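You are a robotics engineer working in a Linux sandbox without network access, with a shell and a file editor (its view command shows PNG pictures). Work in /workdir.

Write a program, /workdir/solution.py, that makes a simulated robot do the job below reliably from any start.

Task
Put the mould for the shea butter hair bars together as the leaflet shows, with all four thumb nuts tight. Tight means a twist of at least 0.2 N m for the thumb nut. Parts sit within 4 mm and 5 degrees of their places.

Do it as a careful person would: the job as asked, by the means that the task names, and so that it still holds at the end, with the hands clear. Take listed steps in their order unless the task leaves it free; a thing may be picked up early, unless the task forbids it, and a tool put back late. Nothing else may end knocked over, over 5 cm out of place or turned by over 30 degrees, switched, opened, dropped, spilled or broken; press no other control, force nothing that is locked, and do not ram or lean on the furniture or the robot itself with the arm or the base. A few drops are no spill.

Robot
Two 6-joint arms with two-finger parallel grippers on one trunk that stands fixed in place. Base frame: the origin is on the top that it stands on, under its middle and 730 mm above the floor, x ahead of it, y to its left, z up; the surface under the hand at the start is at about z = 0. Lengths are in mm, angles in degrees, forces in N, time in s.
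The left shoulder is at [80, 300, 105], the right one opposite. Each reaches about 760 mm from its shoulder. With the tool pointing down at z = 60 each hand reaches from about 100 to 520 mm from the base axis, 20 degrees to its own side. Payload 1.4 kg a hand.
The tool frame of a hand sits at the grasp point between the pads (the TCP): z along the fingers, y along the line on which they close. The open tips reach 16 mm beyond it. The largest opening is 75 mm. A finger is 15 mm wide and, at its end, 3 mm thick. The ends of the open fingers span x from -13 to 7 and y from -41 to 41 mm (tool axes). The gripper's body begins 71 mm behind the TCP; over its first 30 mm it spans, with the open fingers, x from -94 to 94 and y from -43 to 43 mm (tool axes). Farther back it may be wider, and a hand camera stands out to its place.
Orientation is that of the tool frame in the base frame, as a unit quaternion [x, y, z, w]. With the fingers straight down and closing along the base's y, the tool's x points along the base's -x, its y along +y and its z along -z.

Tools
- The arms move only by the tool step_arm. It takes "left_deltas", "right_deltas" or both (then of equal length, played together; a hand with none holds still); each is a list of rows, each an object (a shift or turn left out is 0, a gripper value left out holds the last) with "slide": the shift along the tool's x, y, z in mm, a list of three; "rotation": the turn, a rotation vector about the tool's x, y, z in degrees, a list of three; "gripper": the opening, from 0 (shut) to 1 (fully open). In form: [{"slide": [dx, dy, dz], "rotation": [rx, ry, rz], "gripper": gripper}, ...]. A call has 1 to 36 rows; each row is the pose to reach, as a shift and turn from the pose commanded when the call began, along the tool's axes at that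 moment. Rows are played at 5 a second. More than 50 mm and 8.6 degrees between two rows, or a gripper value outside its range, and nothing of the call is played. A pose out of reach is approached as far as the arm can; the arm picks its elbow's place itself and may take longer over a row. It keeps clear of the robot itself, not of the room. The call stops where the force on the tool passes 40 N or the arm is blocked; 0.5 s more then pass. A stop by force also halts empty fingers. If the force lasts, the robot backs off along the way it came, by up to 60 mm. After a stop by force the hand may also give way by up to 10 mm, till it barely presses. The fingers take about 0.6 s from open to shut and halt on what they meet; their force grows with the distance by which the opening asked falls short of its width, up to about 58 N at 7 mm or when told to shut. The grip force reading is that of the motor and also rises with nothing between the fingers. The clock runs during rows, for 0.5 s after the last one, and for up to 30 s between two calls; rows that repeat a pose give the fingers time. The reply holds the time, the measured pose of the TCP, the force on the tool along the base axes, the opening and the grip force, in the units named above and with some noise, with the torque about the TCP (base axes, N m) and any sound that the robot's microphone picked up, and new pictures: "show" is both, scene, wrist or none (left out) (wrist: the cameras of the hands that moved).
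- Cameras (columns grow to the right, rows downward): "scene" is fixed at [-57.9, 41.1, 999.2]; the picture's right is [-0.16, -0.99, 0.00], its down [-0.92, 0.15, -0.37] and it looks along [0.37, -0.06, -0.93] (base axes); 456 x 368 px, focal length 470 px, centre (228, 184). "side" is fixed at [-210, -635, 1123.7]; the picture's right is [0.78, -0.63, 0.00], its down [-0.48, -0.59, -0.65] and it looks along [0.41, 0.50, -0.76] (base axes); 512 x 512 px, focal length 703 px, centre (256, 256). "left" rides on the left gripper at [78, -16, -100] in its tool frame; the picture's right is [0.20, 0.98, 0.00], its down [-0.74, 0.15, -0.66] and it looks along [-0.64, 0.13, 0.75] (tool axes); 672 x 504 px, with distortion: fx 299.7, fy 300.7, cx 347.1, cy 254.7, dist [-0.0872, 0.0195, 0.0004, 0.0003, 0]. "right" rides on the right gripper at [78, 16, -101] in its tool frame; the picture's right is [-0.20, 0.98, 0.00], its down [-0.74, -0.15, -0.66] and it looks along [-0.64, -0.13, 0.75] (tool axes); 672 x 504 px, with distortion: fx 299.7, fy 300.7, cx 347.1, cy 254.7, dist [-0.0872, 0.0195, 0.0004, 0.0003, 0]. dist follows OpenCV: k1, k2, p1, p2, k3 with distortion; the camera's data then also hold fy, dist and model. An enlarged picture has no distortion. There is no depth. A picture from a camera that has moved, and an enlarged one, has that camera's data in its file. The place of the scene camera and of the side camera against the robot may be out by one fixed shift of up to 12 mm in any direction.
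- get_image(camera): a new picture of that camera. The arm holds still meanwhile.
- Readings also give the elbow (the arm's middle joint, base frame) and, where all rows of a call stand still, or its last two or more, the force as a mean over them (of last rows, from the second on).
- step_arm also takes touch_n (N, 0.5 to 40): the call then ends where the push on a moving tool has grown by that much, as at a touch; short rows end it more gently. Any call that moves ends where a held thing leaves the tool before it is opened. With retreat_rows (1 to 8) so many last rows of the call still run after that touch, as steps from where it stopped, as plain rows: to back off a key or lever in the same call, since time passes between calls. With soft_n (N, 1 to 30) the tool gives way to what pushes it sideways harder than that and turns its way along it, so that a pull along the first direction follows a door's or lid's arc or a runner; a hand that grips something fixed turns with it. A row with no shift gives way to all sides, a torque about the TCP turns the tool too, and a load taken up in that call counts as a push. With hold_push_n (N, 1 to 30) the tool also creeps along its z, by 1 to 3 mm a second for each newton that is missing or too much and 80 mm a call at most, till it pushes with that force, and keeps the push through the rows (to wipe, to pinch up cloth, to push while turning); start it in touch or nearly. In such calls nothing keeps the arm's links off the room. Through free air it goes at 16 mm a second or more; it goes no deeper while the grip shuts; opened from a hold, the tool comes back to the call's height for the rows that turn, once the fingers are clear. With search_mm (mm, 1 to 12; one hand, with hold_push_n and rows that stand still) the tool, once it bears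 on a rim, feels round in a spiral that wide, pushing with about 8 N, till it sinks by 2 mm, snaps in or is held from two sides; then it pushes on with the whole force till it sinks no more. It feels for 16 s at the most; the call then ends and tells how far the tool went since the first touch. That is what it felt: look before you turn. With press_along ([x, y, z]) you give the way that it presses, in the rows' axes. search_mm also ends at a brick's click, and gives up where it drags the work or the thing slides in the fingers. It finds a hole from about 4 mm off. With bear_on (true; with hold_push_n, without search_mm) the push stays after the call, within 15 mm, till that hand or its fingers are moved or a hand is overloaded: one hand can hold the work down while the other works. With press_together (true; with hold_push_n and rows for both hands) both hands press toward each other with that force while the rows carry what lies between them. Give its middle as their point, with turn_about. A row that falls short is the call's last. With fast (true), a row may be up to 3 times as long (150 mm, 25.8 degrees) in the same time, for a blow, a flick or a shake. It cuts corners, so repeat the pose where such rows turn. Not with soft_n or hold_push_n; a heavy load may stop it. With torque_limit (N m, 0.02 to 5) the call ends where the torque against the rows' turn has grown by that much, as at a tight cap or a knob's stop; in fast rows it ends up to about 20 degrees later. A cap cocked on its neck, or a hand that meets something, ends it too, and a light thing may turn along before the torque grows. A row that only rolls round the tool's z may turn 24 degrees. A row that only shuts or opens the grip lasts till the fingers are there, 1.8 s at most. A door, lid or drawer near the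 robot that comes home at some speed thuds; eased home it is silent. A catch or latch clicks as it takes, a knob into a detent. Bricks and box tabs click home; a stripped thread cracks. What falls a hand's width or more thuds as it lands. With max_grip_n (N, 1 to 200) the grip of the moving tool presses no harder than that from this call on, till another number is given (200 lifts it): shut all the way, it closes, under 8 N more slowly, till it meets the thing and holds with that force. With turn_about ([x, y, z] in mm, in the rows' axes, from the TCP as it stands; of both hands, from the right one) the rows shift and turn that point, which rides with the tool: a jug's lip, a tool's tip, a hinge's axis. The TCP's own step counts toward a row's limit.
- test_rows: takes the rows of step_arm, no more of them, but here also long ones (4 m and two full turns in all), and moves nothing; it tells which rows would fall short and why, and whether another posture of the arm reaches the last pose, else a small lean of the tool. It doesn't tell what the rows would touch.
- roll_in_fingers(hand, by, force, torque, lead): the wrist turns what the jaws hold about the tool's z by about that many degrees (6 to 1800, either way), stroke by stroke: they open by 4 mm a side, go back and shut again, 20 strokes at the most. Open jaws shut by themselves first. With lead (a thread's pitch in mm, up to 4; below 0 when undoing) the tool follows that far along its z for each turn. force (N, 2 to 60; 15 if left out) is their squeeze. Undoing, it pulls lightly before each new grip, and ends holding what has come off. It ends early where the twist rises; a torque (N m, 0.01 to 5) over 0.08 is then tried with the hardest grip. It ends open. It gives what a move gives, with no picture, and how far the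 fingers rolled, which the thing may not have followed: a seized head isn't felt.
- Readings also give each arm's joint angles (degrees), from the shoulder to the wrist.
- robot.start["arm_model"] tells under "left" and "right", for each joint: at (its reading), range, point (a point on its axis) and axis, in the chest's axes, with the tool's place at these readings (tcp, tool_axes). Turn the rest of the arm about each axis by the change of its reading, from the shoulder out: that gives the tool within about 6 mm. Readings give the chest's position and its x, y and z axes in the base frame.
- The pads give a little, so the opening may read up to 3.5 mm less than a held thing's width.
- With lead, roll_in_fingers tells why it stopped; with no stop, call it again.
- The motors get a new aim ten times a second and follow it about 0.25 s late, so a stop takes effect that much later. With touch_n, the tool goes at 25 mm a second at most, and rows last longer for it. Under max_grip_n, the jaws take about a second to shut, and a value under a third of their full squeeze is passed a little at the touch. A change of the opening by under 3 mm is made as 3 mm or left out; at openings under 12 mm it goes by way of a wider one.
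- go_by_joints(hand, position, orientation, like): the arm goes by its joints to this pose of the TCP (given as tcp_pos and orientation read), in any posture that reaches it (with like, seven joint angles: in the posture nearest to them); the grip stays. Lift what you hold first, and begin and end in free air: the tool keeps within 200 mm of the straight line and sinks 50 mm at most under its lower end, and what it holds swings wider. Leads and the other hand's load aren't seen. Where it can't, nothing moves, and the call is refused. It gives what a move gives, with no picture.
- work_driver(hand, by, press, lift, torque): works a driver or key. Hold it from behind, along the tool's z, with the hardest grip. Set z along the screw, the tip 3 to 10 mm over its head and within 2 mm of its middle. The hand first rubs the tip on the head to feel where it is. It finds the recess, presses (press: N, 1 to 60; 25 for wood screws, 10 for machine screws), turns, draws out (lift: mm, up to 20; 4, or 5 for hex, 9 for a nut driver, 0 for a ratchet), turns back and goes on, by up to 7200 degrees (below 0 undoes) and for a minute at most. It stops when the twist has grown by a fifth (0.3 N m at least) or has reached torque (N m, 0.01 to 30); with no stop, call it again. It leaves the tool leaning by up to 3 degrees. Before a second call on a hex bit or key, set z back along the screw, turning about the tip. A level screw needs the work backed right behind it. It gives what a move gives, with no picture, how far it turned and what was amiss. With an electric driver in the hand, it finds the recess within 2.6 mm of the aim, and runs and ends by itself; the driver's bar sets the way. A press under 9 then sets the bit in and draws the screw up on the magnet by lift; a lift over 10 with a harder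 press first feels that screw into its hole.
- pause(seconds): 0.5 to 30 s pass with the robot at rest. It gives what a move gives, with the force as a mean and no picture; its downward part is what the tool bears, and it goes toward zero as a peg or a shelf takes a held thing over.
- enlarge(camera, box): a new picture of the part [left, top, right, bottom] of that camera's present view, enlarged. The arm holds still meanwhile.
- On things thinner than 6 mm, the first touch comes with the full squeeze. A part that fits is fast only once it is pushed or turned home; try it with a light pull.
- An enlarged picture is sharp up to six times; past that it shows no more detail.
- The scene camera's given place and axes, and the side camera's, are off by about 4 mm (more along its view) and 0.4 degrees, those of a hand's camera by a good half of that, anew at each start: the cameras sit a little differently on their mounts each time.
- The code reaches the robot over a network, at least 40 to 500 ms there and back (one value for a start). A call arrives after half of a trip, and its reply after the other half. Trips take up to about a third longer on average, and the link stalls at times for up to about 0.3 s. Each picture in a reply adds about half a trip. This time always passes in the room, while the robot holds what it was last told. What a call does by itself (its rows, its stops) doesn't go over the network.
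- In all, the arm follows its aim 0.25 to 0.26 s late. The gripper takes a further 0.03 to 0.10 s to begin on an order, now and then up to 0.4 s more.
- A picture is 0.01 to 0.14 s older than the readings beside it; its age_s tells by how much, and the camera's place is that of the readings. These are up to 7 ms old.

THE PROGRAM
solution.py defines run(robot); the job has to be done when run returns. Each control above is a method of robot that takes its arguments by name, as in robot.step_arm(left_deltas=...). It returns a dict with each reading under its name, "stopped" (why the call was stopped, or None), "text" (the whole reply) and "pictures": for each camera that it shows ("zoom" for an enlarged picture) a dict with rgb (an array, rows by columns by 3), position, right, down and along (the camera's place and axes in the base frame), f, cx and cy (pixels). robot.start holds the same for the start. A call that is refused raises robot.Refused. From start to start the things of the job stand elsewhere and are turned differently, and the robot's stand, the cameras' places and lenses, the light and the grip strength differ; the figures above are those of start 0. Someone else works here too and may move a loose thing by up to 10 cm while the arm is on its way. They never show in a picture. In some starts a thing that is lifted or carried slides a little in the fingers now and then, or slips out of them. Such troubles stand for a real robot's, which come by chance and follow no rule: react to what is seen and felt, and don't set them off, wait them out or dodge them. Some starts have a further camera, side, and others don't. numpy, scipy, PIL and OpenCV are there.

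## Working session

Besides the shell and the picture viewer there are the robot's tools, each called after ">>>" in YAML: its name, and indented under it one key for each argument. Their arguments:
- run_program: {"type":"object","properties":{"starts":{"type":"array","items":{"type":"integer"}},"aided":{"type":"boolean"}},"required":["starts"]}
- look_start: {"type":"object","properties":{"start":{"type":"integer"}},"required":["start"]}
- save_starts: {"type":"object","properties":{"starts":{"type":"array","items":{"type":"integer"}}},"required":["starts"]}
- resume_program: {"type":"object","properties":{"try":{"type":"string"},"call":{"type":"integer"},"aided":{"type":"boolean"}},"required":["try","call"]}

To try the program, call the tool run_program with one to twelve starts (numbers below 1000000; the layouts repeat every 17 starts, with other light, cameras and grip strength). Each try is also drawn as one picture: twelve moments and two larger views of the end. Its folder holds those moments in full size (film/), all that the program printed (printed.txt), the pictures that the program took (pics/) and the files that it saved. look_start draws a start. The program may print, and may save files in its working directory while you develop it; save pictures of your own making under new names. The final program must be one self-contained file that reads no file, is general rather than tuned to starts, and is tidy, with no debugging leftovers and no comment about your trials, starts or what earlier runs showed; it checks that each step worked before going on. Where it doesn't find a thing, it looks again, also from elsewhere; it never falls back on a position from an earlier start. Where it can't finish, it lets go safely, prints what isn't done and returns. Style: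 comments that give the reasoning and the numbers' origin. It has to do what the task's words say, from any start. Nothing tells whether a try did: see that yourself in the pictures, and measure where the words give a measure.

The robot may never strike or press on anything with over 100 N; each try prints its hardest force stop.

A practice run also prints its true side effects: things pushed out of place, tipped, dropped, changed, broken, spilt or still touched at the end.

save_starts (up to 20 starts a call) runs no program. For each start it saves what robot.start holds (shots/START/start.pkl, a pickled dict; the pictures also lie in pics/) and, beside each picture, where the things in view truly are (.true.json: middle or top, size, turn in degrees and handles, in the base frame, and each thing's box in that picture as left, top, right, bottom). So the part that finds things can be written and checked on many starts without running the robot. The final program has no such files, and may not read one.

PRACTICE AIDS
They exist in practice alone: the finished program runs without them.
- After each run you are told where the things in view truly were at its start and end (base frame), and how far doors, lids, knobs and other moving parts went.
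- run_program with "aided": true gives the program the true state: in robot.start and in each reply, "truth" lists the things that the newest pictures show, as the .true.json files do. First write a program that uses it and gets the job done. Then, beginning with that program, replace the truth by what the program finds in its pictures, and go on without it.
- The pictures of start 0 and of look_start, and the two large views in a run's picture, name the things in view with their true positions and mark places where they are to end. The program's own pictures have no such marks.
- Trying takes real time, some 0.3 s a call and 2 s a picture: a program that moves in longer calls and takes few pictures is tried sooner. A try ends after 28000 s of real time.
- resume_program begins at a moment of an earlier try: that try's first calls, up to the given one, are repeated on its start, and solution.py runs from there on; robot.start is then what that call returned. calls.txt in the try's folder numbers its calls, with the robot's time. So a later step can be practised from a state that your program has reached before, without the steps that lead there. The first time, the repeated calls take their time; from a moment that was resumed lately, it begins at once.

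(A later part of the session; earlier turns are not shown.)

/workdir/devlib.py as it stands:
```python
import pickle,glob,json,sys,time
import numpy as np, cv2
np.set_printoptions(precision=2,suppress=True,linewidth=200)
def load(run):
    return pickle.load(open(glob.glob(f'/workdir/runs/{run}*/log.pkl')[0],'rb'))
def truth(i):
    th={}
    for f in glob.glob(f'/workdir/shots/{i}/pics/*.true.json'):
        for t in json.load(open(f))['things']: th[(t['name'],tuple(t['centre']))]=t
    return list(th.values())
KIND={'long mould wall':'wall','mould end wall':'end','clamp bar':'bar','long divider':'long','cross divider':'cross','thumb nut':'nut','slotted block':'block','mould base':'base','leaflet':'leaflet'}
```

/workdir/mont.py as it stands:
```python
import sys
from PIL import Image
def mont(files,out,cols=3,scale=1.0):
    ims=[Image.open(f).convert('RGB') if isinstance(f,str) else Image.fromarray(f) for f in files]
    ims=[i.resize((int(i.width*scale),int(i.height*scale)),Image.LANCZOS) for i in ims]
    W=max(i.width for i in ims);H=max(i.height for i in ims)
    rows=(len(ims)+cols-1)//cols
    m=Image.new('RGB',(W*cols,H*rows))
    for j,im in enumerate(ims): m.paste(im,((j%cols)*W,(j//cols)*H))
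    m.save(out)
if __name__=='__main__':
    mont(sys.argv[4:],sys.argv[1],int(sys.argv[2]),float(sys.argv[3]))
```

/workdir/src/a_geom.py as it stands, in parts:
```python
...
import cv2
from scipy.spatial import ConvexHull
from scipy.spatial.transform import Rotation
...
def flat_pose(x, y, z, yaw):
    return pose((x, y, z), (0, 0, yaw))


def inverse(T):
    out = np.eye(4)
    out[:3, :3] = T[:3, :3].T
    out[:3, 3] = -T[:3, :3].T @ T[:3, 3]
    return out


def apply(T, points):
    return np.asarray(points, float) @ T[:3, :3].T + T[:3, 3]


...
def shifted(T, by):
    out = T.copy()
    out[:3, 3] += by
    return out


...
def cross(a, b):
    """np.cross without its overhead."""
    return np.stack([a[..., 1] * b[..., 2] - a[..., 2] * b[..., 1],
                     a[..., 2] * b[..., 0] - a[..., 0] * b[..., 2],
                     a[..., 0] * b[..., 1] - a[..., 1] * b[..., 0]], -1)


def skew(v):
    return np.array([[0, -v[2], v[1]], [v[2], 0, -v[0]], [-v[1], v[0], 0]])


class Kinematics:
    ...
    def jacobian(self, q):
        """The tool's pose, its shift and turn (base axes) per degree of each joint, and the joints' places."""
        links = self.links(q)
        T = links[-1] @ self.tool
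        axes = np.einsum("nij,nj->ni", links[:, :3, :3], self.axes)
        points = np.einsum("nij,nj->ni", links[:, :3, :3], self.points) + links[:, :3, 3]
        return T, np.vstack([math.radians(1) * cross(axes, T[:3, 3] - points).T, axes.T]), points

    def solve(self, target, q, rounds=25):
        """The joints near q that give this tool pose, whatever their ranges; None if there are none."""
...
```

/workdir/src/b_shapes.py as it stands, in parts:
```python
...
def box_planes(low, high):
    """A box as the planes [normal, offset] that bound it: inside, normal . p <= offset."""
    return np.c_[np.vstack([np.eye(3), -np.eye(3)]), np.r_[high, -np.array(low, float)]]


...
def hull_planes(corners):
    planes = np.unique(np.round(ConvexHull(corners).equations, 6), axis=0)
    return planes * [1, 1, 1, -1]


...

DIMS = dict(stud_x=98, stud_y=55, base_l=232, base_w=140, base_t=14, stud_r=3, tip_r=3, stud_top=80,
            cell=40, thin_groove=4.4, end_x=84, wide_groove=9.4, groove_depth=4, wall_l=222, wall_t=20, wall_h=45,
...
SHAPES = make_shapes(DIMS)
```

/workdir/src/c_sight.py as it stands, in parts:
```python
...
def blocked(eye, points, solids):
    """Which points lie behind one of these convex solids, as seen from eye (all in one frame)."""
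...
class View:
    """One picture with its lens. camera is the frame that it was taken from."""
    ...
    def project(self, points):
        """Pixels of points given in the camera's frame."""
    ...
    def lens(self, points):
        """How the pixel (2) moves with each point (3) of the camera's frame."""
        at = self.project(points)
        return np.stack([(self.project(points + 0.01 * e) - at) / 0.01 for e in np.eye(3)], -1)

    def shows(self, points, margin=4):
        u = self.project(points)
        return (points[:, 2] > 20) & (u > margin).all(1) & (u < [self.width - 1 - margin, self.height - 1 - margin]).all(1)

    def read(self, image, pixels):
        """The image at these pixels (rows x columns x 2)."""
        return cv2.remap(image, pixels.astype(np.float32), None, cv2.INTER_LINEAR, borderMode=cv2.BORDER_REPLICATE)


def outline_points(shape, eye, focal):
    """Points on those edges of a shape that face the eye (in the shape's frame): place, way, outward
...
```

```bash
cd /workdir; cat > src/d_world.py <<'E'


# ----------------------------------------------------------------------------------------------
# What is known: every pose with its uncertainty, in one Kalman filter that each picture improves.
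# ----------------------------------------------------------------------------------------------
class Frame:
    """A pose relative to a parent frame (None: the base frame), with six slots in the filter."""

    def __init__(self, world, parent, local, spread):
        self.world, self.parent, self.local = world, parent, local
        self.slots = world.enrol(self, spread)

    def pose(self):
        return self.local if self.parent is None else self.parent.pose() @ self.local

    def motion(self):
        """How the frame moves per unit of each slot: shift at the base's origin (3) and turn in radians (3)."""
        G = np.zeros((6, len(self.world.doubt))) if self.parent is None else self.parent.motion()
        T = self.pose()
        turn = math.radians(1) * T[:3, :3]
        G[:, self.slots] += np.block([[T[:3, :3], skew(T[:3, 3]) @ turn], [np.zeros((3, 3)), turn]])
        return G

    def value(self):
        return self.local

    def correct(self, value, by):
        self.local = value @ pose(by[:3], by[3:])

    def put(self, parent, local, spread):
        """Starts afresh from this pose."""
        self.parent, self.local = parent, local
        self.world.doubt[self.slots, :] = self.world.doubt[:, self.slots] = 0
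        self.loosen(spread)

    def loosen(self, spread):
        self.world.doubt[self.slots, self.slots] += np.diag(np.square(spread))


class Thing(Frame):
    def __init__(self, world, kind, parent, local, spread):
        super().__init__(world, parent, local, spread)
        self.kind, self.shape = kind, SHAPES[kind]
        self.match = self.fill = self.count = 0.0    # how its last picture agreed: edges, colour, edge points
        world.things.append(self)

    def solids(self):
        return self.shape.solids


class World:
    def __init__(self):
        self.doubt = np.zeros((0, 0))    # the covariance of all slots
        self.members, self.things, self.screens = [], [], []

    def enrol(self, member, spread):
        first = len(self.doubt)
        self.doubt = block_diag(self.doubt, np.diag(np.square(spread)))
        self.members.append(member)
        return slice(first, len(self.doubt))

    def values(self):
        return [m.value() for m in self.members]

    def correct(self, values, by):
        for member, value in zip(self.members, values):
            member.correct(value, by[member.slots])

    def hidden(self, view, points):
        """Which points (base frame) some thing or hand hides from this view."""
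        eye = view.camera.pose()[:3, 3]
        out = np.zeros(len(points), bool)
        for thing in self.things:
            back = inverse(thing.pose())
            near, there = apply(back, eye), apply(back, points)
            corners = thing.shape.corners
            maybe = np.flatnonzero(~out & blocked(near, there, box_planes(corners[0], corners[-1])[None]))
            out[maybe] = blocked(near, there[maybe], thing.shape.solids)
        for screen in self.screens:
            out[~out] = screen.hides(view, eye, points[~out])
        return out

    def edge_points(self, view, things):
        """The points on the things' edges that this view should show."""
        camera = view.camera.pose()
        rows = []
        for i, thing in enumerate(things):
            T = thing.pose()
            place, way, normal, outline, edge = outline_points(thing.shape, apply(inverse(T), camera[:3, 3]), view.focal[0])
            keep = view.shows(apply(inverse(camera) @ T, place))
            rows.append((np.full(keep.sum(), i), place[keep], way[keep], normal[keep], outline[keep],
                         edge[keep] + 1000 * i, apply(T, (place + 0.25 * normal)[keep]), np.flatnonzero(keep)))
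        rows = [np.concatenate(part) for part in zip(*rows)]
        keep = ~self.hidden(view, rows[6])
        return Points(view, things, *[part[keep] for part in rows])


class Points:
    """Points that ride on things, as one view sees them."""

    def __init__(self, view, things, owner, place, way, normal, outline, edge, _, index):
        self.view, self.things, self.owner, self.place = view, things, owner, place
        self.outline, self.edge, self.index = outline, edge, index
        self.update()
        turns = np.array([inverse(view.camera.pose())[:3, :3] @ t.pose()[:3, :3] for t in things])[owner]
        self.lens = view.lens(self.seen)
        along = np.einsum("nij,njk,nk->ni", self.lens, turns, way)
        across = np.c_[-along[:, 1], along[:, 0]] / np.maximum(np.linalg.norm(along, axis=1), 1e-9)[:, None]
        outward = np.einsum("nij,njk,nk->ni", self.lens, turns, normal)
        self.across = across * np.where((across * outward).sum(1) < 0, -1, 1)[:, None]

    def update(self):
        poses = np.array([t.pose() for t in self.things])[self.owner]
        self.where = np.einsum("nij,nj->ni", poses[:, :3, :3], self.place) + poses[:, :3, 3]
        self.seen = apply(inverse(self.view.camera.pose()), self.where)
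        self.pixels = self.view.project(self.seen)

    def slopes(self, directions):
        """How far each point moves along its direction in the picture per unit of each slot."""
        camera = self.view.camera
        pull = np.einsum("ni,nij->nj", directions, self.lens) @ camera.pose()[:3, :3].T
        rows, own = np.c_[pull, cross(self.where, pull)], camera.motion()
        out = np.zeros((len(rows), own.shape[1]))
        for i, thing in enumerate(self.things):
            out[self.owner == i] = rows[self.owner == i] @ (thing.motion() - own)
        return out


OPPONENT = np.array([[0.33, 0.34, 0.33], [0.9, -0.9, 0.0], [0.35, 0.35, -0.7]], np.float32).T


def find_edges(points, reach, most=3):
    """Across each point, the strongest edges within reach pixels: their offsets and their strengths (0 to 1)."""
    view, step = points.view, 0.5 if reach < 6 else 1.0
    t = np.arange(-reach - 1.5, reach + 1.6, step)
    line = points.pixels[:, None] + t[:, None] * points.across[:, None]
    side = np.c_[-points.across[:, 1], points.across[:, 0]][:, None]
    profile = sum(view.read(view.smooth, line + k * side) for k in (-1.3, 0, 1.3)) @ OPPONENT / 3
    k = int(round(0.5 / step + 0.01)) or 1
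    slope = np.linalg.norm(profile[:, 2 * k:] - profile[:, :-2 * k], axis=2) / (2 * k * step)
    a, b, c = slope[:, :-2], slope[:, 1:-1], slope[:, 2:]
    offset = t[k + 1:-k - 1] + step * np.clip((c - a) / np.maximum(2 * (2 * b - a - c), 1e-6), -0.5, 0.5)
    contrast = b / (profile[:, k + 1:-k - 1, 0] + 40)
    strength = np.where((b > a) & (b >= c), contrast ** 2 / (contrast ** 2 + 0.03 ** 2), 0)
    best = np.argsort(-strength * contrast, axis=1)[:, :most]
    return np.take_along_axis(offset, best, 1), np.take_along_axis(strength, best, 1)


def fit(world, view, things, reaches, start=None):
    """Pulls the things' edges onto the picture's, searching ever closer by, and updates the filter."""
    values, doubt = world.values(), world.doubt
    by = np.zeros(len(doubt)) if start is None else start
    world.correct(values, by)
    for reach in reaches:
        points = world.edge_points(view, things)
        if len(points.owner) < 8:
            return None
        offsets, strengths = find_edges(points, reach)
        origin = points.pixels
        _, group, sizes = np.unique(points.edge, return_inverse=True, return_counts=True)
        # The points of one edge share its faults (0.2 px, 0.08 mm), so a long edge counts as no more than two.
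        shared = 0.2 ** 2 + (0.08 * view.focal[0] / points.seen[:, 2]) ** 2
        variance = (0.4 ** 2 + sizes[group] / 2 * shared) * np.where(points.outline, 1, 2)
        J = points.slopes(points.across)
        for width in reach * np.array([0.5, 0.4, 0.3, 0.25]):
            misses = offsets - ((points.pixels - origin) * points.across).sum(1)[:, None]
            shares = strengths * np.exp(-0.5 * (misses / width) ** 2)
            shares /= shares.sum(1)[:, None] + 0.15
            weight = shares.sum(1) / (variance + 0.3 * width ** 2)
            miss = (shares * misses).sum(1) / np.maximum(shares.sum(1), 1e-9)
            H = J.T @ (weight[:, None] * J)
            gain = np.linalg.solve(np.eye(len(doubt)) + doubt @ H, doubt)
            by = gain @ (J.T @ (weight * miss) + H @ by)
            world.correct(values, by)
            points.update()
    world.doubt = (gain + gain.T) / 2
    points.miss, points.weight, points.found = miss, weight, shares.sum(1)
    return points
E
sed -i 's/^from scipy.spatial import ConvexHull/from scipy.linalg import block_diag\nfrom scipy.spatial import ConvexHull/' src/a_geom.py
sed -i 's/base_l=232, base_w=140/base_l=234, base_w=142/' src/b_shapes.py
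cat > dev_hand.py <<'E'
def finger(side,levels):
    return hull_planes([(x,side*y,z) for z,x0,x1,y1 in levels for x in (x0,x1) for y in (-0.6,y1)])
LV=[(17.5,-9,8.5,4),(-12,-25,10.5,9.5),(-54,-57,11,25.5),(-70,-77,11.5,27)]
FING={s:np.array([np.vstack([p]+[p[:1]]*(12-len(p))) for p in (finger(s,LV[:2]),finger(s,LV[1:]+[]))]) for s in(-1,1)}
class Screen:
    def __init__(s,cam,M,width): s.cam,s.M,s.width=cam,M,width
    def hides(s,view,eye,pts):
        if view.camera is not s.cam: return np.zeros(len(pts),bool)
        back=inverse(s.cam.pose()@inverse(s.M)); e=apply(back,eye); p=apply(back,pts)
        p=e+(p-e)*(400/np.linalg.norm(p-e,axis=1))[:,None]
        out=blocked(e,p,box_planes((-94,-70,-140),(12,70,-61))[None])
        for side in(-1,1):
            o=np.array([0,side*s.width/2,0]); out|=blocked(e-o,p-o,FING[side])
        return out
def campose(p):
    C=np.eye(4); C[:3,:3]=Rotation.from_matrix(np.c_[p['right'],p['down'],p['along']]).as_matrix(); C[:3,3]=p['position']; return C
def P(r,h):
    T=np.eye(4);T[:3,:3]=Rotation.from_quat(r[h+'_orientation']).as_matrix();T[:3,3]=r[h+'_tcp_pos'];return T
def draw(view,pts,scale=2,crop=None):
    im=cv2.resize(view.rgb,None,fx=scale,fy=scale,interpolation=cv2.INTER_CUBIC)
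    if pts is not None:
      for i,u in enumerate(pts.pixels):
        ok=hasattr(pts,'found') and pts.found[i]>0.5
        c=((u+0.5)*scale-0.5)*16
        cv2.circle(im,(int(c[0]),int(c[1])),16,(0,255,0) if ok else (255,0,0),-1,cv2.LINE_AA,4)
    return im
def add_truth(W,T,sp=0.3):
    for t in T:
        k=KIND.get(t['name'])
        if k in SHAPES and t['tilt']==0:
            inblock=k in('end','long','cross')
            yaw=t['yaw']
            Thing(W,k,None,flat_pose(*t['centre'][:2],t['foot_top_z'][0],yaw),[sp,sp,.01,.01,.01,.3] if not inblock else [.6,.6,.1,1.5,.01,.5])
E
cat > t1.py <<'E'
from devlib import *
for f in ['src/a_geom.py','src/b_shapes.py','src/c_sight.py','src/d_world.py','dev_hand.py']: exec(open(f).read())
from mont import mont
from PIL import Image
T0=truth(0)+[dict(name='mould base',centre=[301,-20,40],yaw=-90,tilt=0,foot_top_z=[0,80])]
ims=[]
for n in ['009','010','011','012','015','016','017']:
    p={k:np.array(v) if isinstance(v,list) else v for k,v in json.load(open(f'runs/002_start0/pics/{n}_zoom.json')).items()}
    p['rgb']=np.array(Image.open(f'runs/002_start0/pics/{n}_zoom.png').convert('RGB'))
    W=World(); add_truth(W,T0); c=Frame(W,None,campose(p)+0,[8,8,8,.4,.4,.4]); v=View(p,c)
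    if int(n)<13: c.local=shifted(c.local,(-7,9,0))
    t=time.time(); pts=fit(W,v,W.things,[10,5,2.5,2]); print(n,time.time()-t,c.local[:3,3]-p['position'],len(pts.owner),pts.found.mean())
    ims.append(draw(v,pts,1.5))
mont(ims[:2]+ims[4:6],'v/a.png',2)
E
python3 t1.py
```

```text
009 0.0878744125366211 [-7.74  2.01  6.56] 343 0.746057836352212
010 0.0944969654083252 [-8.65 -1.51 -2.52] 589 0.7547743974221367
011 0.09045171737670898 [-0.06  3.13  3.11] 530 0.6304339832672073
012 0.08148694038391113 [ 3.6   6.54 -0.28] 402 0.7692977211077485
015 0.14653277397155762 [-10.45   8.35  18.2 ] 554 0.4280242048103018
016 0.11409997940063477 [12.83  0.71  3.11] 830 0.4718185097785011
017 0.0806128978729248 [-4.02 -8.56 12.73] 703 0.25317588232902405
```

View /workdir/v/a.png

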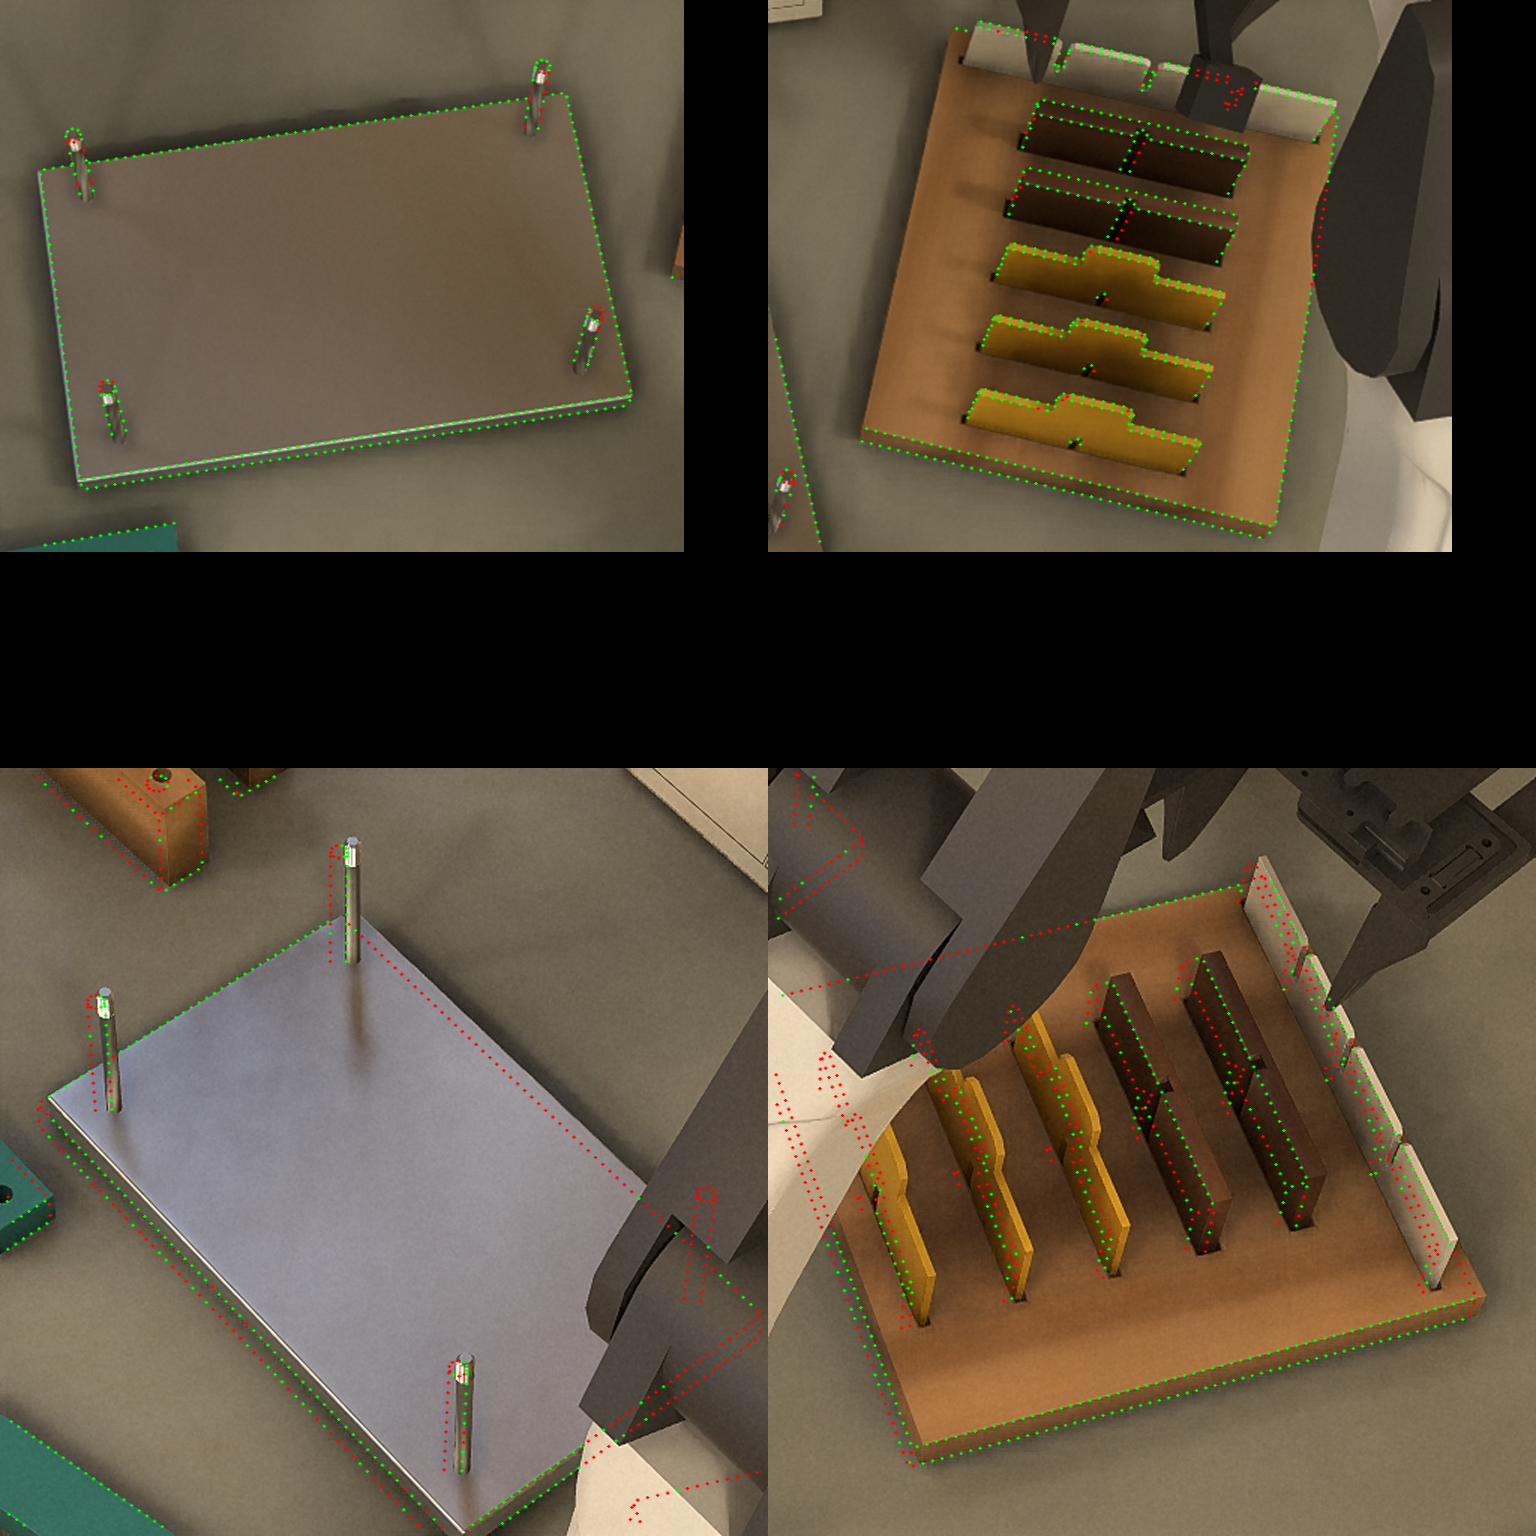

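```bash
cd /workdir && ls -la . src v runs | head -100 && wc -l src/*.py *.py
```

```text
.:
total 104
drwxr-xr-x  8 agent agent 4096 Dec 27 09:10 .
drwxr-xr-x 22 root  root  4096 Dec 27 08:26 ..
-rw-r--r--  1 agent agent 1489 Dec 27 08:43 an1.py
-rw-r--r--  1 agent agent  492 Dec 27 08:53 an2.py
-rw-r--r--  1 agent agent  768 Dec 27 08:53 chk.py
-rw-r--r--  1 agent agent 1815 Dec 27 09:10 dev_hand.py
-rw-r--r--  1 agent agent  616 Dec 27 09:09 devlib.py
-rw-r--r--  1 agent agent 2025 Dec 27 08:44 exp1.py
-rw-r--r--  1 agent agent  772 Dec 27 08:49 exp2.py
-rw-r--r--  1 agent agent 2215 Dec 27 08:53 exp3.py
-rw-r--r--  1 agent agent 2832 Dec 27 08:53 exp_base.py
-rw-r--r--  1 agent agent 1069 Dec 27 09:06 m1.py
-rw-r--r--  1 agent agent 1364 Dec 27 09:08 m2.py
-rw-r--r--  1 agent agent  572 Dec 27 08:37 mont.py
drwxr-xr-x  2 agent agent 4096 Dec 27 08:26 pics
-rw-r--r--  1 agent agent  997 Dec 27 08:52 plot.py
drwxr-xr-x  9 agent agent 4096 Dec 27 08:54 runs
drwxr-xr-x 19 agent agent 4096 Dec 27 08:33 shots
-rw-r--r--  1 agent agent  512 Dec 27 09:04 show.py
-rw-r--r--  1 agent agent 9669 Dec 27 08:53 solution.py
drwxr-xr-x  2 agent agent 4096 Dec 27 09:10 src
drwxr-xr-x  3 agent agent 4096 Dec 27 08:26 start0
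-rw-r--r--  1 agent agent  892 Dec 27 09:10 t1.py
drwxr-xr-x  2 agent agent 4096 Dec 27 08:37 v

runs:
total 36
drwxr-xr-x 9 agent agent 4096 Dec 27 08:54 .
drwxr-xr-x 8 agent agent 4096 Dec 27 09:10 ..
drwxr-xr-x 4 agent agent 4096 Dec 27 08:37 002_start0
drwxr-xr-x 4 agent agent 4096 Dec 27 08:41 003_start0
drwxr-xr-x 4 agent agent 4096 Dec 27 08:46 004_start0
drwxr-xr-x 4 agent agent 4096 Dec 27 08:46 004_start17
drwxr-xr-x 4 agent agent 4096 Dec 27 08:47 004_start34
drwxr-xr-x 4 agent agent 4096 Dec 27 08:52 005_start0
drwxr-xr-x 4 agent agent 4096 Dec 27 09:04 006_start0

src:
total 48
drwxr-xr-x 2 agent agent 4096 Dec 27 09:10 .
drwxr-xr-x 8 agent agent 4096 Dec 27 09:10 ..
-rw-r--r-- 1 agent agent 4712 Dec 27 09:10 a_geom.py
-rw-r--r-- 1 agent agent 8195 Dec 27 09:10 b_shapes.py
-rw-r--r-- 1 agent agent 5506 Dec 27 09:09 c_sight.py
-rw-r--r-- 1 agent agent 8644 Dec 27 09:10 d_world.py

v:
total 8584
drwxr-xr-x 2 agent agent    4096 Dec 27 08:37 .
drwxr-xr-x 8 agent agent    4096 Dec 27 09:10 ..
-rw-r--r-- 1 agent agent 2139266 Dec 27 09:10 a.png
-rw-r--r-- 1 agent agent 1055468 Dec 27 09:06 b.png
-rw-r--r-- 1 agent agent 1222262 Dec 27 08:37 c.png
-rw-r--r-- 1 agent agent 1417834 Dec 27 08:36 scenes0.png
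-rw-r--r-- 1 agent agent 1560499 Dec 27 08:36 scenes1.png
-rw-r--r-- 1 agent agent 1351230 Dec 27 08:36 scenes2.png
-rw-r--r-- 1 agent agent   22479 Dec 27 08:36 truth.txt
  141 src/a_geom.py
  142 src/b_shapes.py
  104 src/c_sight.py
  178 src/d_world.py
   29 an1.py
   10 an2.py
    9 chk.py
   33 dev_hand.py
   11 devlib.py
   39 exp1.py
   16 exp2.py
   35 exp3.py
   54 exp_base.py
   17 m1.py
   20 m2.py
   12 mont.py
   15 plot.py
   12 show.py
  227 solution.py
   14 t1.py
 1118 total
```

```bash
cd /workdir && cat src/a_geom.py src/b_shapes.py
```

```text
import itertools
import math
import numpy as np
import cv2
from scipy.linalg import block_diag
from scipy.spatial import ConvexHull
from scipy.spatial.transform import Rotation

# ----------------------------------------------------------------------------------------------
# Poses are 4 x 4 matrices; lengths are in mm and angles in degrees unless a name says radians.
# ----------------------------------------------------------------------------------------------
UP = np.array([0.0, 0.0, 1.0])


def unit(v):
    v = np.asarray(v, float)
    return v / np.linalg.norm(v)


def wrap(angle, period=360.0):
    return (angle + period / 2) % period - period / 2


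def rodrigues(rotvec_rad):
    return cv2.Rodrigues(np.asarray(rotvec_rad, float).reshape(3, 1))[0]


def pose(position=(0, 0, 0), turn=(0, 0, 0)):
    """The pose with this position and this rotation vector."""
    T = np.eye(4)
    T[:3, :3] = rodrigues(np.radians(turn))
    T[:3, 3] = position
    return T


def flat_pose(x, y, z, yaw):
    return pose((x, y, z), (0, 0, yaw))


def inverse(T):
    out = np.eye(4)
    out[:3, :3] = T[:3, :3].T
    out[:3, 3] = -T[:3, :3].T @ T[:3, 3]
    return out


def apply(T, points):
    return np.asarray(points, float) @ T[:3, :3].T + T[:3, 3]


def turn_of(T):
    """The rotation vector of a pose or of a rotation matrix."""
    return Rotation.from_matrix(T[:3, :3]).as_rotvec(degrees=True)


def yaw_of(T):
    return math.degrees(math.atan2(T[1, 0], T[0, 0]))


def tilt_of(T):
    return math.degrees(math.acos(min(1.0, max(-1.0, T[2, 2]))))


def shifted(T, by):
    out = T.copy()
    out[:3, 3] += by
    return out


def blend(A, B, share):
    """The pose that lies this share of the way from A to B."""
    out = A @ pose(turn=share * turn_of(inverse(A) @ B))
    out[:3, 3] = (1 - share) * A[:3, 3] + share * B[:3, 3]
    return out


def gap(A, B):
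    """Distance and angle between two poses."""
    return np.linalg.norm(A[:3, 3] - B[:3, 3]), np.linalg.norm(turn_of(inverse(A) @ B))


def cross(a, b):
    """np.cross without its overhead."""
    return np.stack([a[..., 1] * b[..., 2] - a[..., 2] * b[..., 1],
                     a[..., 2] * b[..., 0] - a[..., 0] * b[..., 2],
                     a[..., 0] * b[..., 1] - a[..., 1] * b[..., 0]], -1)


def skew(v):
    return np.array([[0, -v[2], v[1]], [v[2], 0, -v[0]], [-v[1], v[0], 0]])


class Kinematics:
    """One arm as robot.start["arm_model"] describes it. Its third reading is no real joint."""
    REAL = [0, 1, 3, 4, 5, 6]

    def __init__(self, model, chest):
        self.zero = np.array(model["at"])[self.REAL]
        self.low, self.high = np.array(model["range"])[self.REAL].T
        self.points = np.array(model["point"])[self.REAL] + chest
        self.axes = np.array([unit(model["axis"][i]) for i in self.REAL])
        self.skews = [skew(a) for a in self.axes]
        self.squares = [k @ k for k in self.skews]
        self.tool = np.eye(4)
        self.tool[:3, :3] = Rotation.from_matrix(np.array(model["tool_axes"]).T).as_matrix()
        self.tool[:3, 3] = np.array(model["tcp"]) + chest
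        self.base = self.points[0, :2]

    def links(self, q):
        """How each link has moved from where the model has it, from the shoulder out."""
        T, out = np.eye(4), []
        for i, a in enumerate(np.radians(q - self.zero)):
            step = np.eye(4)
            step[:3, :3] += math.sin(a) * self.skews[i] + (1 - math.cos(a)) * self.squares[i]
            step[:3, 3] = self.points[i] - step[:3, :3] @ self.points[i]
            T = T @ step
            out.append(T)
        return np.array(out)

    def forward(self, q):
        return self.links(q)[-1] @ self.tool

    def jacobian(self, q):
        """The tool's pose, its shift and turn (base axes) per degree of each joint, and the joints' places."""
        links = self.links(q)
        T = links[-1] @ self.tool
        axes = np.einsum("nij,nj->ni", links[:, :3, :3], self.axes)
        points = np.einsum("nij,nj->ni", links[:, :3, :3], self.points) + links[:, :3, 3]
        return T, np.vstack([math.radians(1) * cross(axes, T[:3, 3] - points).T, axes.T]), points

    def solve(self, target, q, rounds=25):
        """The joints near q that give this tool pose, whatever their ranges; None if there are none."""
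        q = np.array(q, float)
        for _ in range(rounds):
            T, J, _ = self.jacobian(q)
            miss = np.r_[target[:3, 3] - T[:3, 3], turn_of(target[:3, :3] @ T[:3, :3].T)]
            if np.abs(miss).max() < 2e-3:
                return q
            step = np.linalg.solve(J.T @ J + 1e-4 * np.eye(6), J.T @ miss)
            q += step * min(1.0, 25 / np.abs(step).max())
        return None


# ----------------------------------------------------------------------------------------------
# The shapes of the things. Each has its origin in the middle of its underside, x along its length.
# ----------------------------------------------------------------------------------------------
def box_planes(low, high):
    """A box as the planes [normal, offset] that bound it: inside, normal . p <= offset."""
    return np.c_[np.vstack([np.eye(3), -np.eye(3)]), np.r_[high, -np.array(low, float)]]


def post_planes(x, y, radius, z0, z1):
    a = np.radians(np.arange(0, 360, 36.0))
    sides = np.c_[np.cos(a), np.sin(a), 0 * a, radius + x * np.cos(a) + y * np.sin(a)]
    return np.vstack([sides, [0, 0, 1, z1], [0, 0, -1, -z0]])


def hull_planes(corners):
    planes = np.unique(np.round(ConvexHull(corners).equations, 6), axis=0)
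    return planes * [1, 1, 1, -1]


class Shape:
    """What a camera can see of a thing (edges, rims, posts, coloured spots) and what it hides (solids)."""

    def __init__(self, colour, size):
        self.colour, self.size = colour, np.array(size, float)
        self.edges = []    # start, end, and the outward normals of the two faces that meet there
        self.rims = []     # level circles: x, y, z, radius, and +1 for a post's rim or -1 for a hole's
        self.posts = []    # upright cylinders: x, y, radius, foot, top
        self.solids = []
        self.spots = []    # points on the faces, with their normals

    def extrude(self, outline, axis, low, high):
        """Adds a prism's edges. The outline runs anticlockwise in (x, y) for axis z, in (x, z) for axis y."""
        u, v, w = np.eye(3)[[0, 1, 2] if axis == "z" else [0, 2, 1]]
        corners = [a * u + b * v for a, b in outline]
        ways = [unit(b - a) for a, b in zip(corners, corners[1:] + corners[:1])]
        normals = [(d @ v) * u - (d @ u) * v for d in ways]
        for i, (a, b) in enumerate(zip(corners, corners[1:] + corners[:1])):
            self.edges += [(a + low * w, b + low * w, normals[i], -w), (a + high * w, b + high * w, normals[i], w)]
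            if ways[i - 1] @ normals[i] > 0.5:    # a hollow corner, or a slight one, shows no edge
                self.edges.append((a + low * w, a + high * w, normals[i - 1], normals[i]))

    def box(self, low, high, spot_gap=9.0):
        """Adds a solid box with spots on its faces."""
        self.solids.append(box_planes(low, high))
        grid = [np.linspace(a, b, 2 * max(1, int((b - a) / spot_gap)) + 1)[1::2] for a, b in zip(low, high)]
        for axis in range(3):
            for side, at in ((-1, low[axis]), (1, high[axis])):
                face = [[at] if i == axis else grid[i] for i in range(3)]
                self.spots += [(p, side * np.eye(3)[axis]) for p in itertools.product(*face)]

    def done(self):
        self.edges = np.array(self.edges, float).reshape(-1, 4, 3)
        self.spots = np.array(self.spots, float).reshape(-1, 2, 3)
        most = max(len(s) for s in self.solids)
        self.solids = np.array([np.vstack([s] + [s[:1]] * (most - len(s))) for s in self.solids])
        half = self.size / 2
        self.corners = np.array(list(itertools.product((-1, 1), (-1, 1), (0, 2)))) * half
        return self


def rectangle(length, width):
    return [(-length / 2, -width / 2), (length / 2, -width / 2), (length / 2, width / 2), (-length / 2, width / 2)]


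def grooved_wall(colour, size, grooves, depth, holes=()):
    """A wall with upright grooves (middle, width) in its face at -y, and holes (x, y, radius) through it."""
    shape = Shape(colour, size)
    length, thick, high = size
    outline = rectangle(length, thick)
    notches = [p for x, w in grooves for p in ((x - w / 2, -thick / 2), (x - w / 2, depth - thick / 2),
                                               (x + w / 2, depth - thick / 2), (x + w / 2, -thick / 2))]
    shape.extrude(outline[:1] + notches + outline[1:], "z", 0, high)
    shape.box((-length / 2, depth - thick / 2, 0), (length / 2, thick / 2, high))
    ends = [-length / 2] + [x + s * w / 2 for x, w in grooves for s in (-1, 1)] + [length / 2]
    for a, b in zip(ends[::2], ends[1::2]):
        shape.box((a, -thick / 2, 0), (b, depth - thick / 2, high))
    shape.rims = [(x, y, high, radius, -1) for x, y, radius in holes]
    return shape.done()


def slab(colour, size, holes=()):
    shape = Shape(colour, size)
    shape.extrude(rectangle(*size[:2]), "z", 0, size[2])
    shape.box((-size[0] / 2, -size[1] / 2, 0), (size[0] / 2, size[1] / 2, size[2]), max(7.0, size[1] / 10))
    shape.rims = [(x, y, size[2], radius, -1) for x, y, radius in holes]
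    return shape


def sheet(colour, size, outline, boxes):
    """An upright sheet with this outline in (x, z), filled by boxes (x0, x1, z0, z1)."""
    shape = Shape(colour, size)
    shape.extrude(outline, "y", -size[1] / 2, size[1] / 2)
    for x0, x1, z0, z1 in boxes:
        shape.box((x0, -size[1] / 2, z0), (x1, size[1] / 2, z1))
    return shape.done()


def make_shapes(D):
    S = {}
    studs = [(sx * D["stud_x"], sy * D["stud_y"]) for sx in (-1, 1) for sy in (-1, 1)]
    base = slab("steel", (D["base_l"], D["base_w"], D["base_t"]))
    for x, y in studs:
        base.posts.append((x, y, D["stud_r"], D["base_t"], D["stud_top"]))
        base.rims.append((x, y, D["stud_top"], D["tip_r"], 1))
        base.solids.append(post_planes(x, y, D["stud_r"], D["base_t"], D["stud_top"]))
    base.size[2] = D["stud_top"]
    S["base"] = base.done()
    g, w, e, we = D["cell"], D["thin_groove"], D["end_x"], D["wide_groove"]
    S["wall"] = grooved_wall("wood", (D["wall_l"], D["wall_t"], D["wall_h"]), [(-e, we), (-g, w), (0, w), (g, w), (e, we)], D["groove_depth"],
                             [(s * D["hole_x"], D["hole_y"], D["hole_r"]) for s in (-1, 1)])
    S["end"] = grooved_wall("brown", (D["end_l"], D["end_t"], D["end_h"]), [(0, D["end_groove"])], D["end_depth"])
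    a, h, s, d, c = D["long_l"] / 2, D["long_h"], D["long_slot"] / 2, D["long_cut"], D["long_ch"]
    top = [p for x in (g, 0, -g) for p in ((x + s + c, h), (x + s, h - c), (x + s, d), (x - s, d), (x - s, h - c), (x - s - c, h))]
    S["long"] = sheet("white", (2 * a, D["long_t"], h), [(-a, 0), (a, 0), (a, h)] + top + [(-a, h)],
                      [(-a, a, 0, d), (-a, -g - s, d, h), (-g + s, -s, d, h), (s, g - s, d, h), (g + s, a, d, h)])
    a, h, s, d, c, t, H, k = D["cross_l"] / 2, D["cross_h"], D["cross_slot"] / 2, D["cross_cut"], D["cross_ch"], D["tab"] / 2, D["tab_top"], D["tab_ch"]
    half = [(s, d), (s, c), (s + c, 0), (a, 0), (a, h), (t, h), (t, H - k), (t - k, H)]
    S["cross"] = sheet("yellow", (2 * a, D["cross_t"], H), half + [(-x, z) for x, z in half[::-1]],
                       [(-a, -s, 0, d), (s, a, 0, d), (-a, a, d, h), (-t, t, h, H - k / 2)])
    S["bar"] = slab("teal", (D["bar_l"], D["bar_w"], D["bar_h"]), [(s * D["bar_x"], D["bar_y"], D["bar_r"]) for s in (-1, 1)]).done()
    S["block"] = slab("wood", (D["block_l"], D["block_w"], D["block_h"])).done()
    r, h = D["nut_r"], D["nut_h"]
    nut = Shape("brass", (2 * r, 2 * r, h))
    nut.posts, nut.solids = [(0, 0, r, 0, h)], [post_planes(0, 0, r - 0.3, 0, h)]
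    nut.rims = [(0, 0, h, r, 1), (0, 0, 0, r, 1), (0, 0, h, D["nut_hole"], -1)]
    for a in np.radians(np.arange(0, 360, 20)):
        out = np.array([math.cos(a), math.sin(a), 0])
        nut.spots += [(6.5 * out + h * UP, UP), (10.5 * out + h * UP, UP), (r * out + h / 2 * UP, out)]
    S["nut"] = nut.done()
    return S


DIMS = dict(stud_x=98, stud_y=55, base_l=234, base_w=142, base_t=14, stud_r=3, tip_r=3, stud_top=80,
            cell=40, thin_groove=4.4, end_x=84, wide_groove=9.4, groove_depth=4, wall_l=222, wall_t=20, wall_h=45,
            hole_x=98, hole_y=0, hole_r=4, end_l=96, end_t=8, end_h=45, end_groove=4.4, end_depth=4,
            long_l=166, long_h=44, long_t=3, long_slot=4.4, long_cut=22, long_ch=2,
            cross_l=96, cross_h=44, cross_t=3, cross_slot=4.4, cross_cut=22, cross_ch=2, tab=32, tab_top=60, tab_ch=3,
            bar_l=134, bar_w=28, bar_h=14, bar_x=55, bar_y=0, bar_r=4, block_l=212, block_w=184, block_h=16,
            nut_r=13.1, nut_h=15, nut_hole=3)
SHAPES = make_shapes(DIMS)
```

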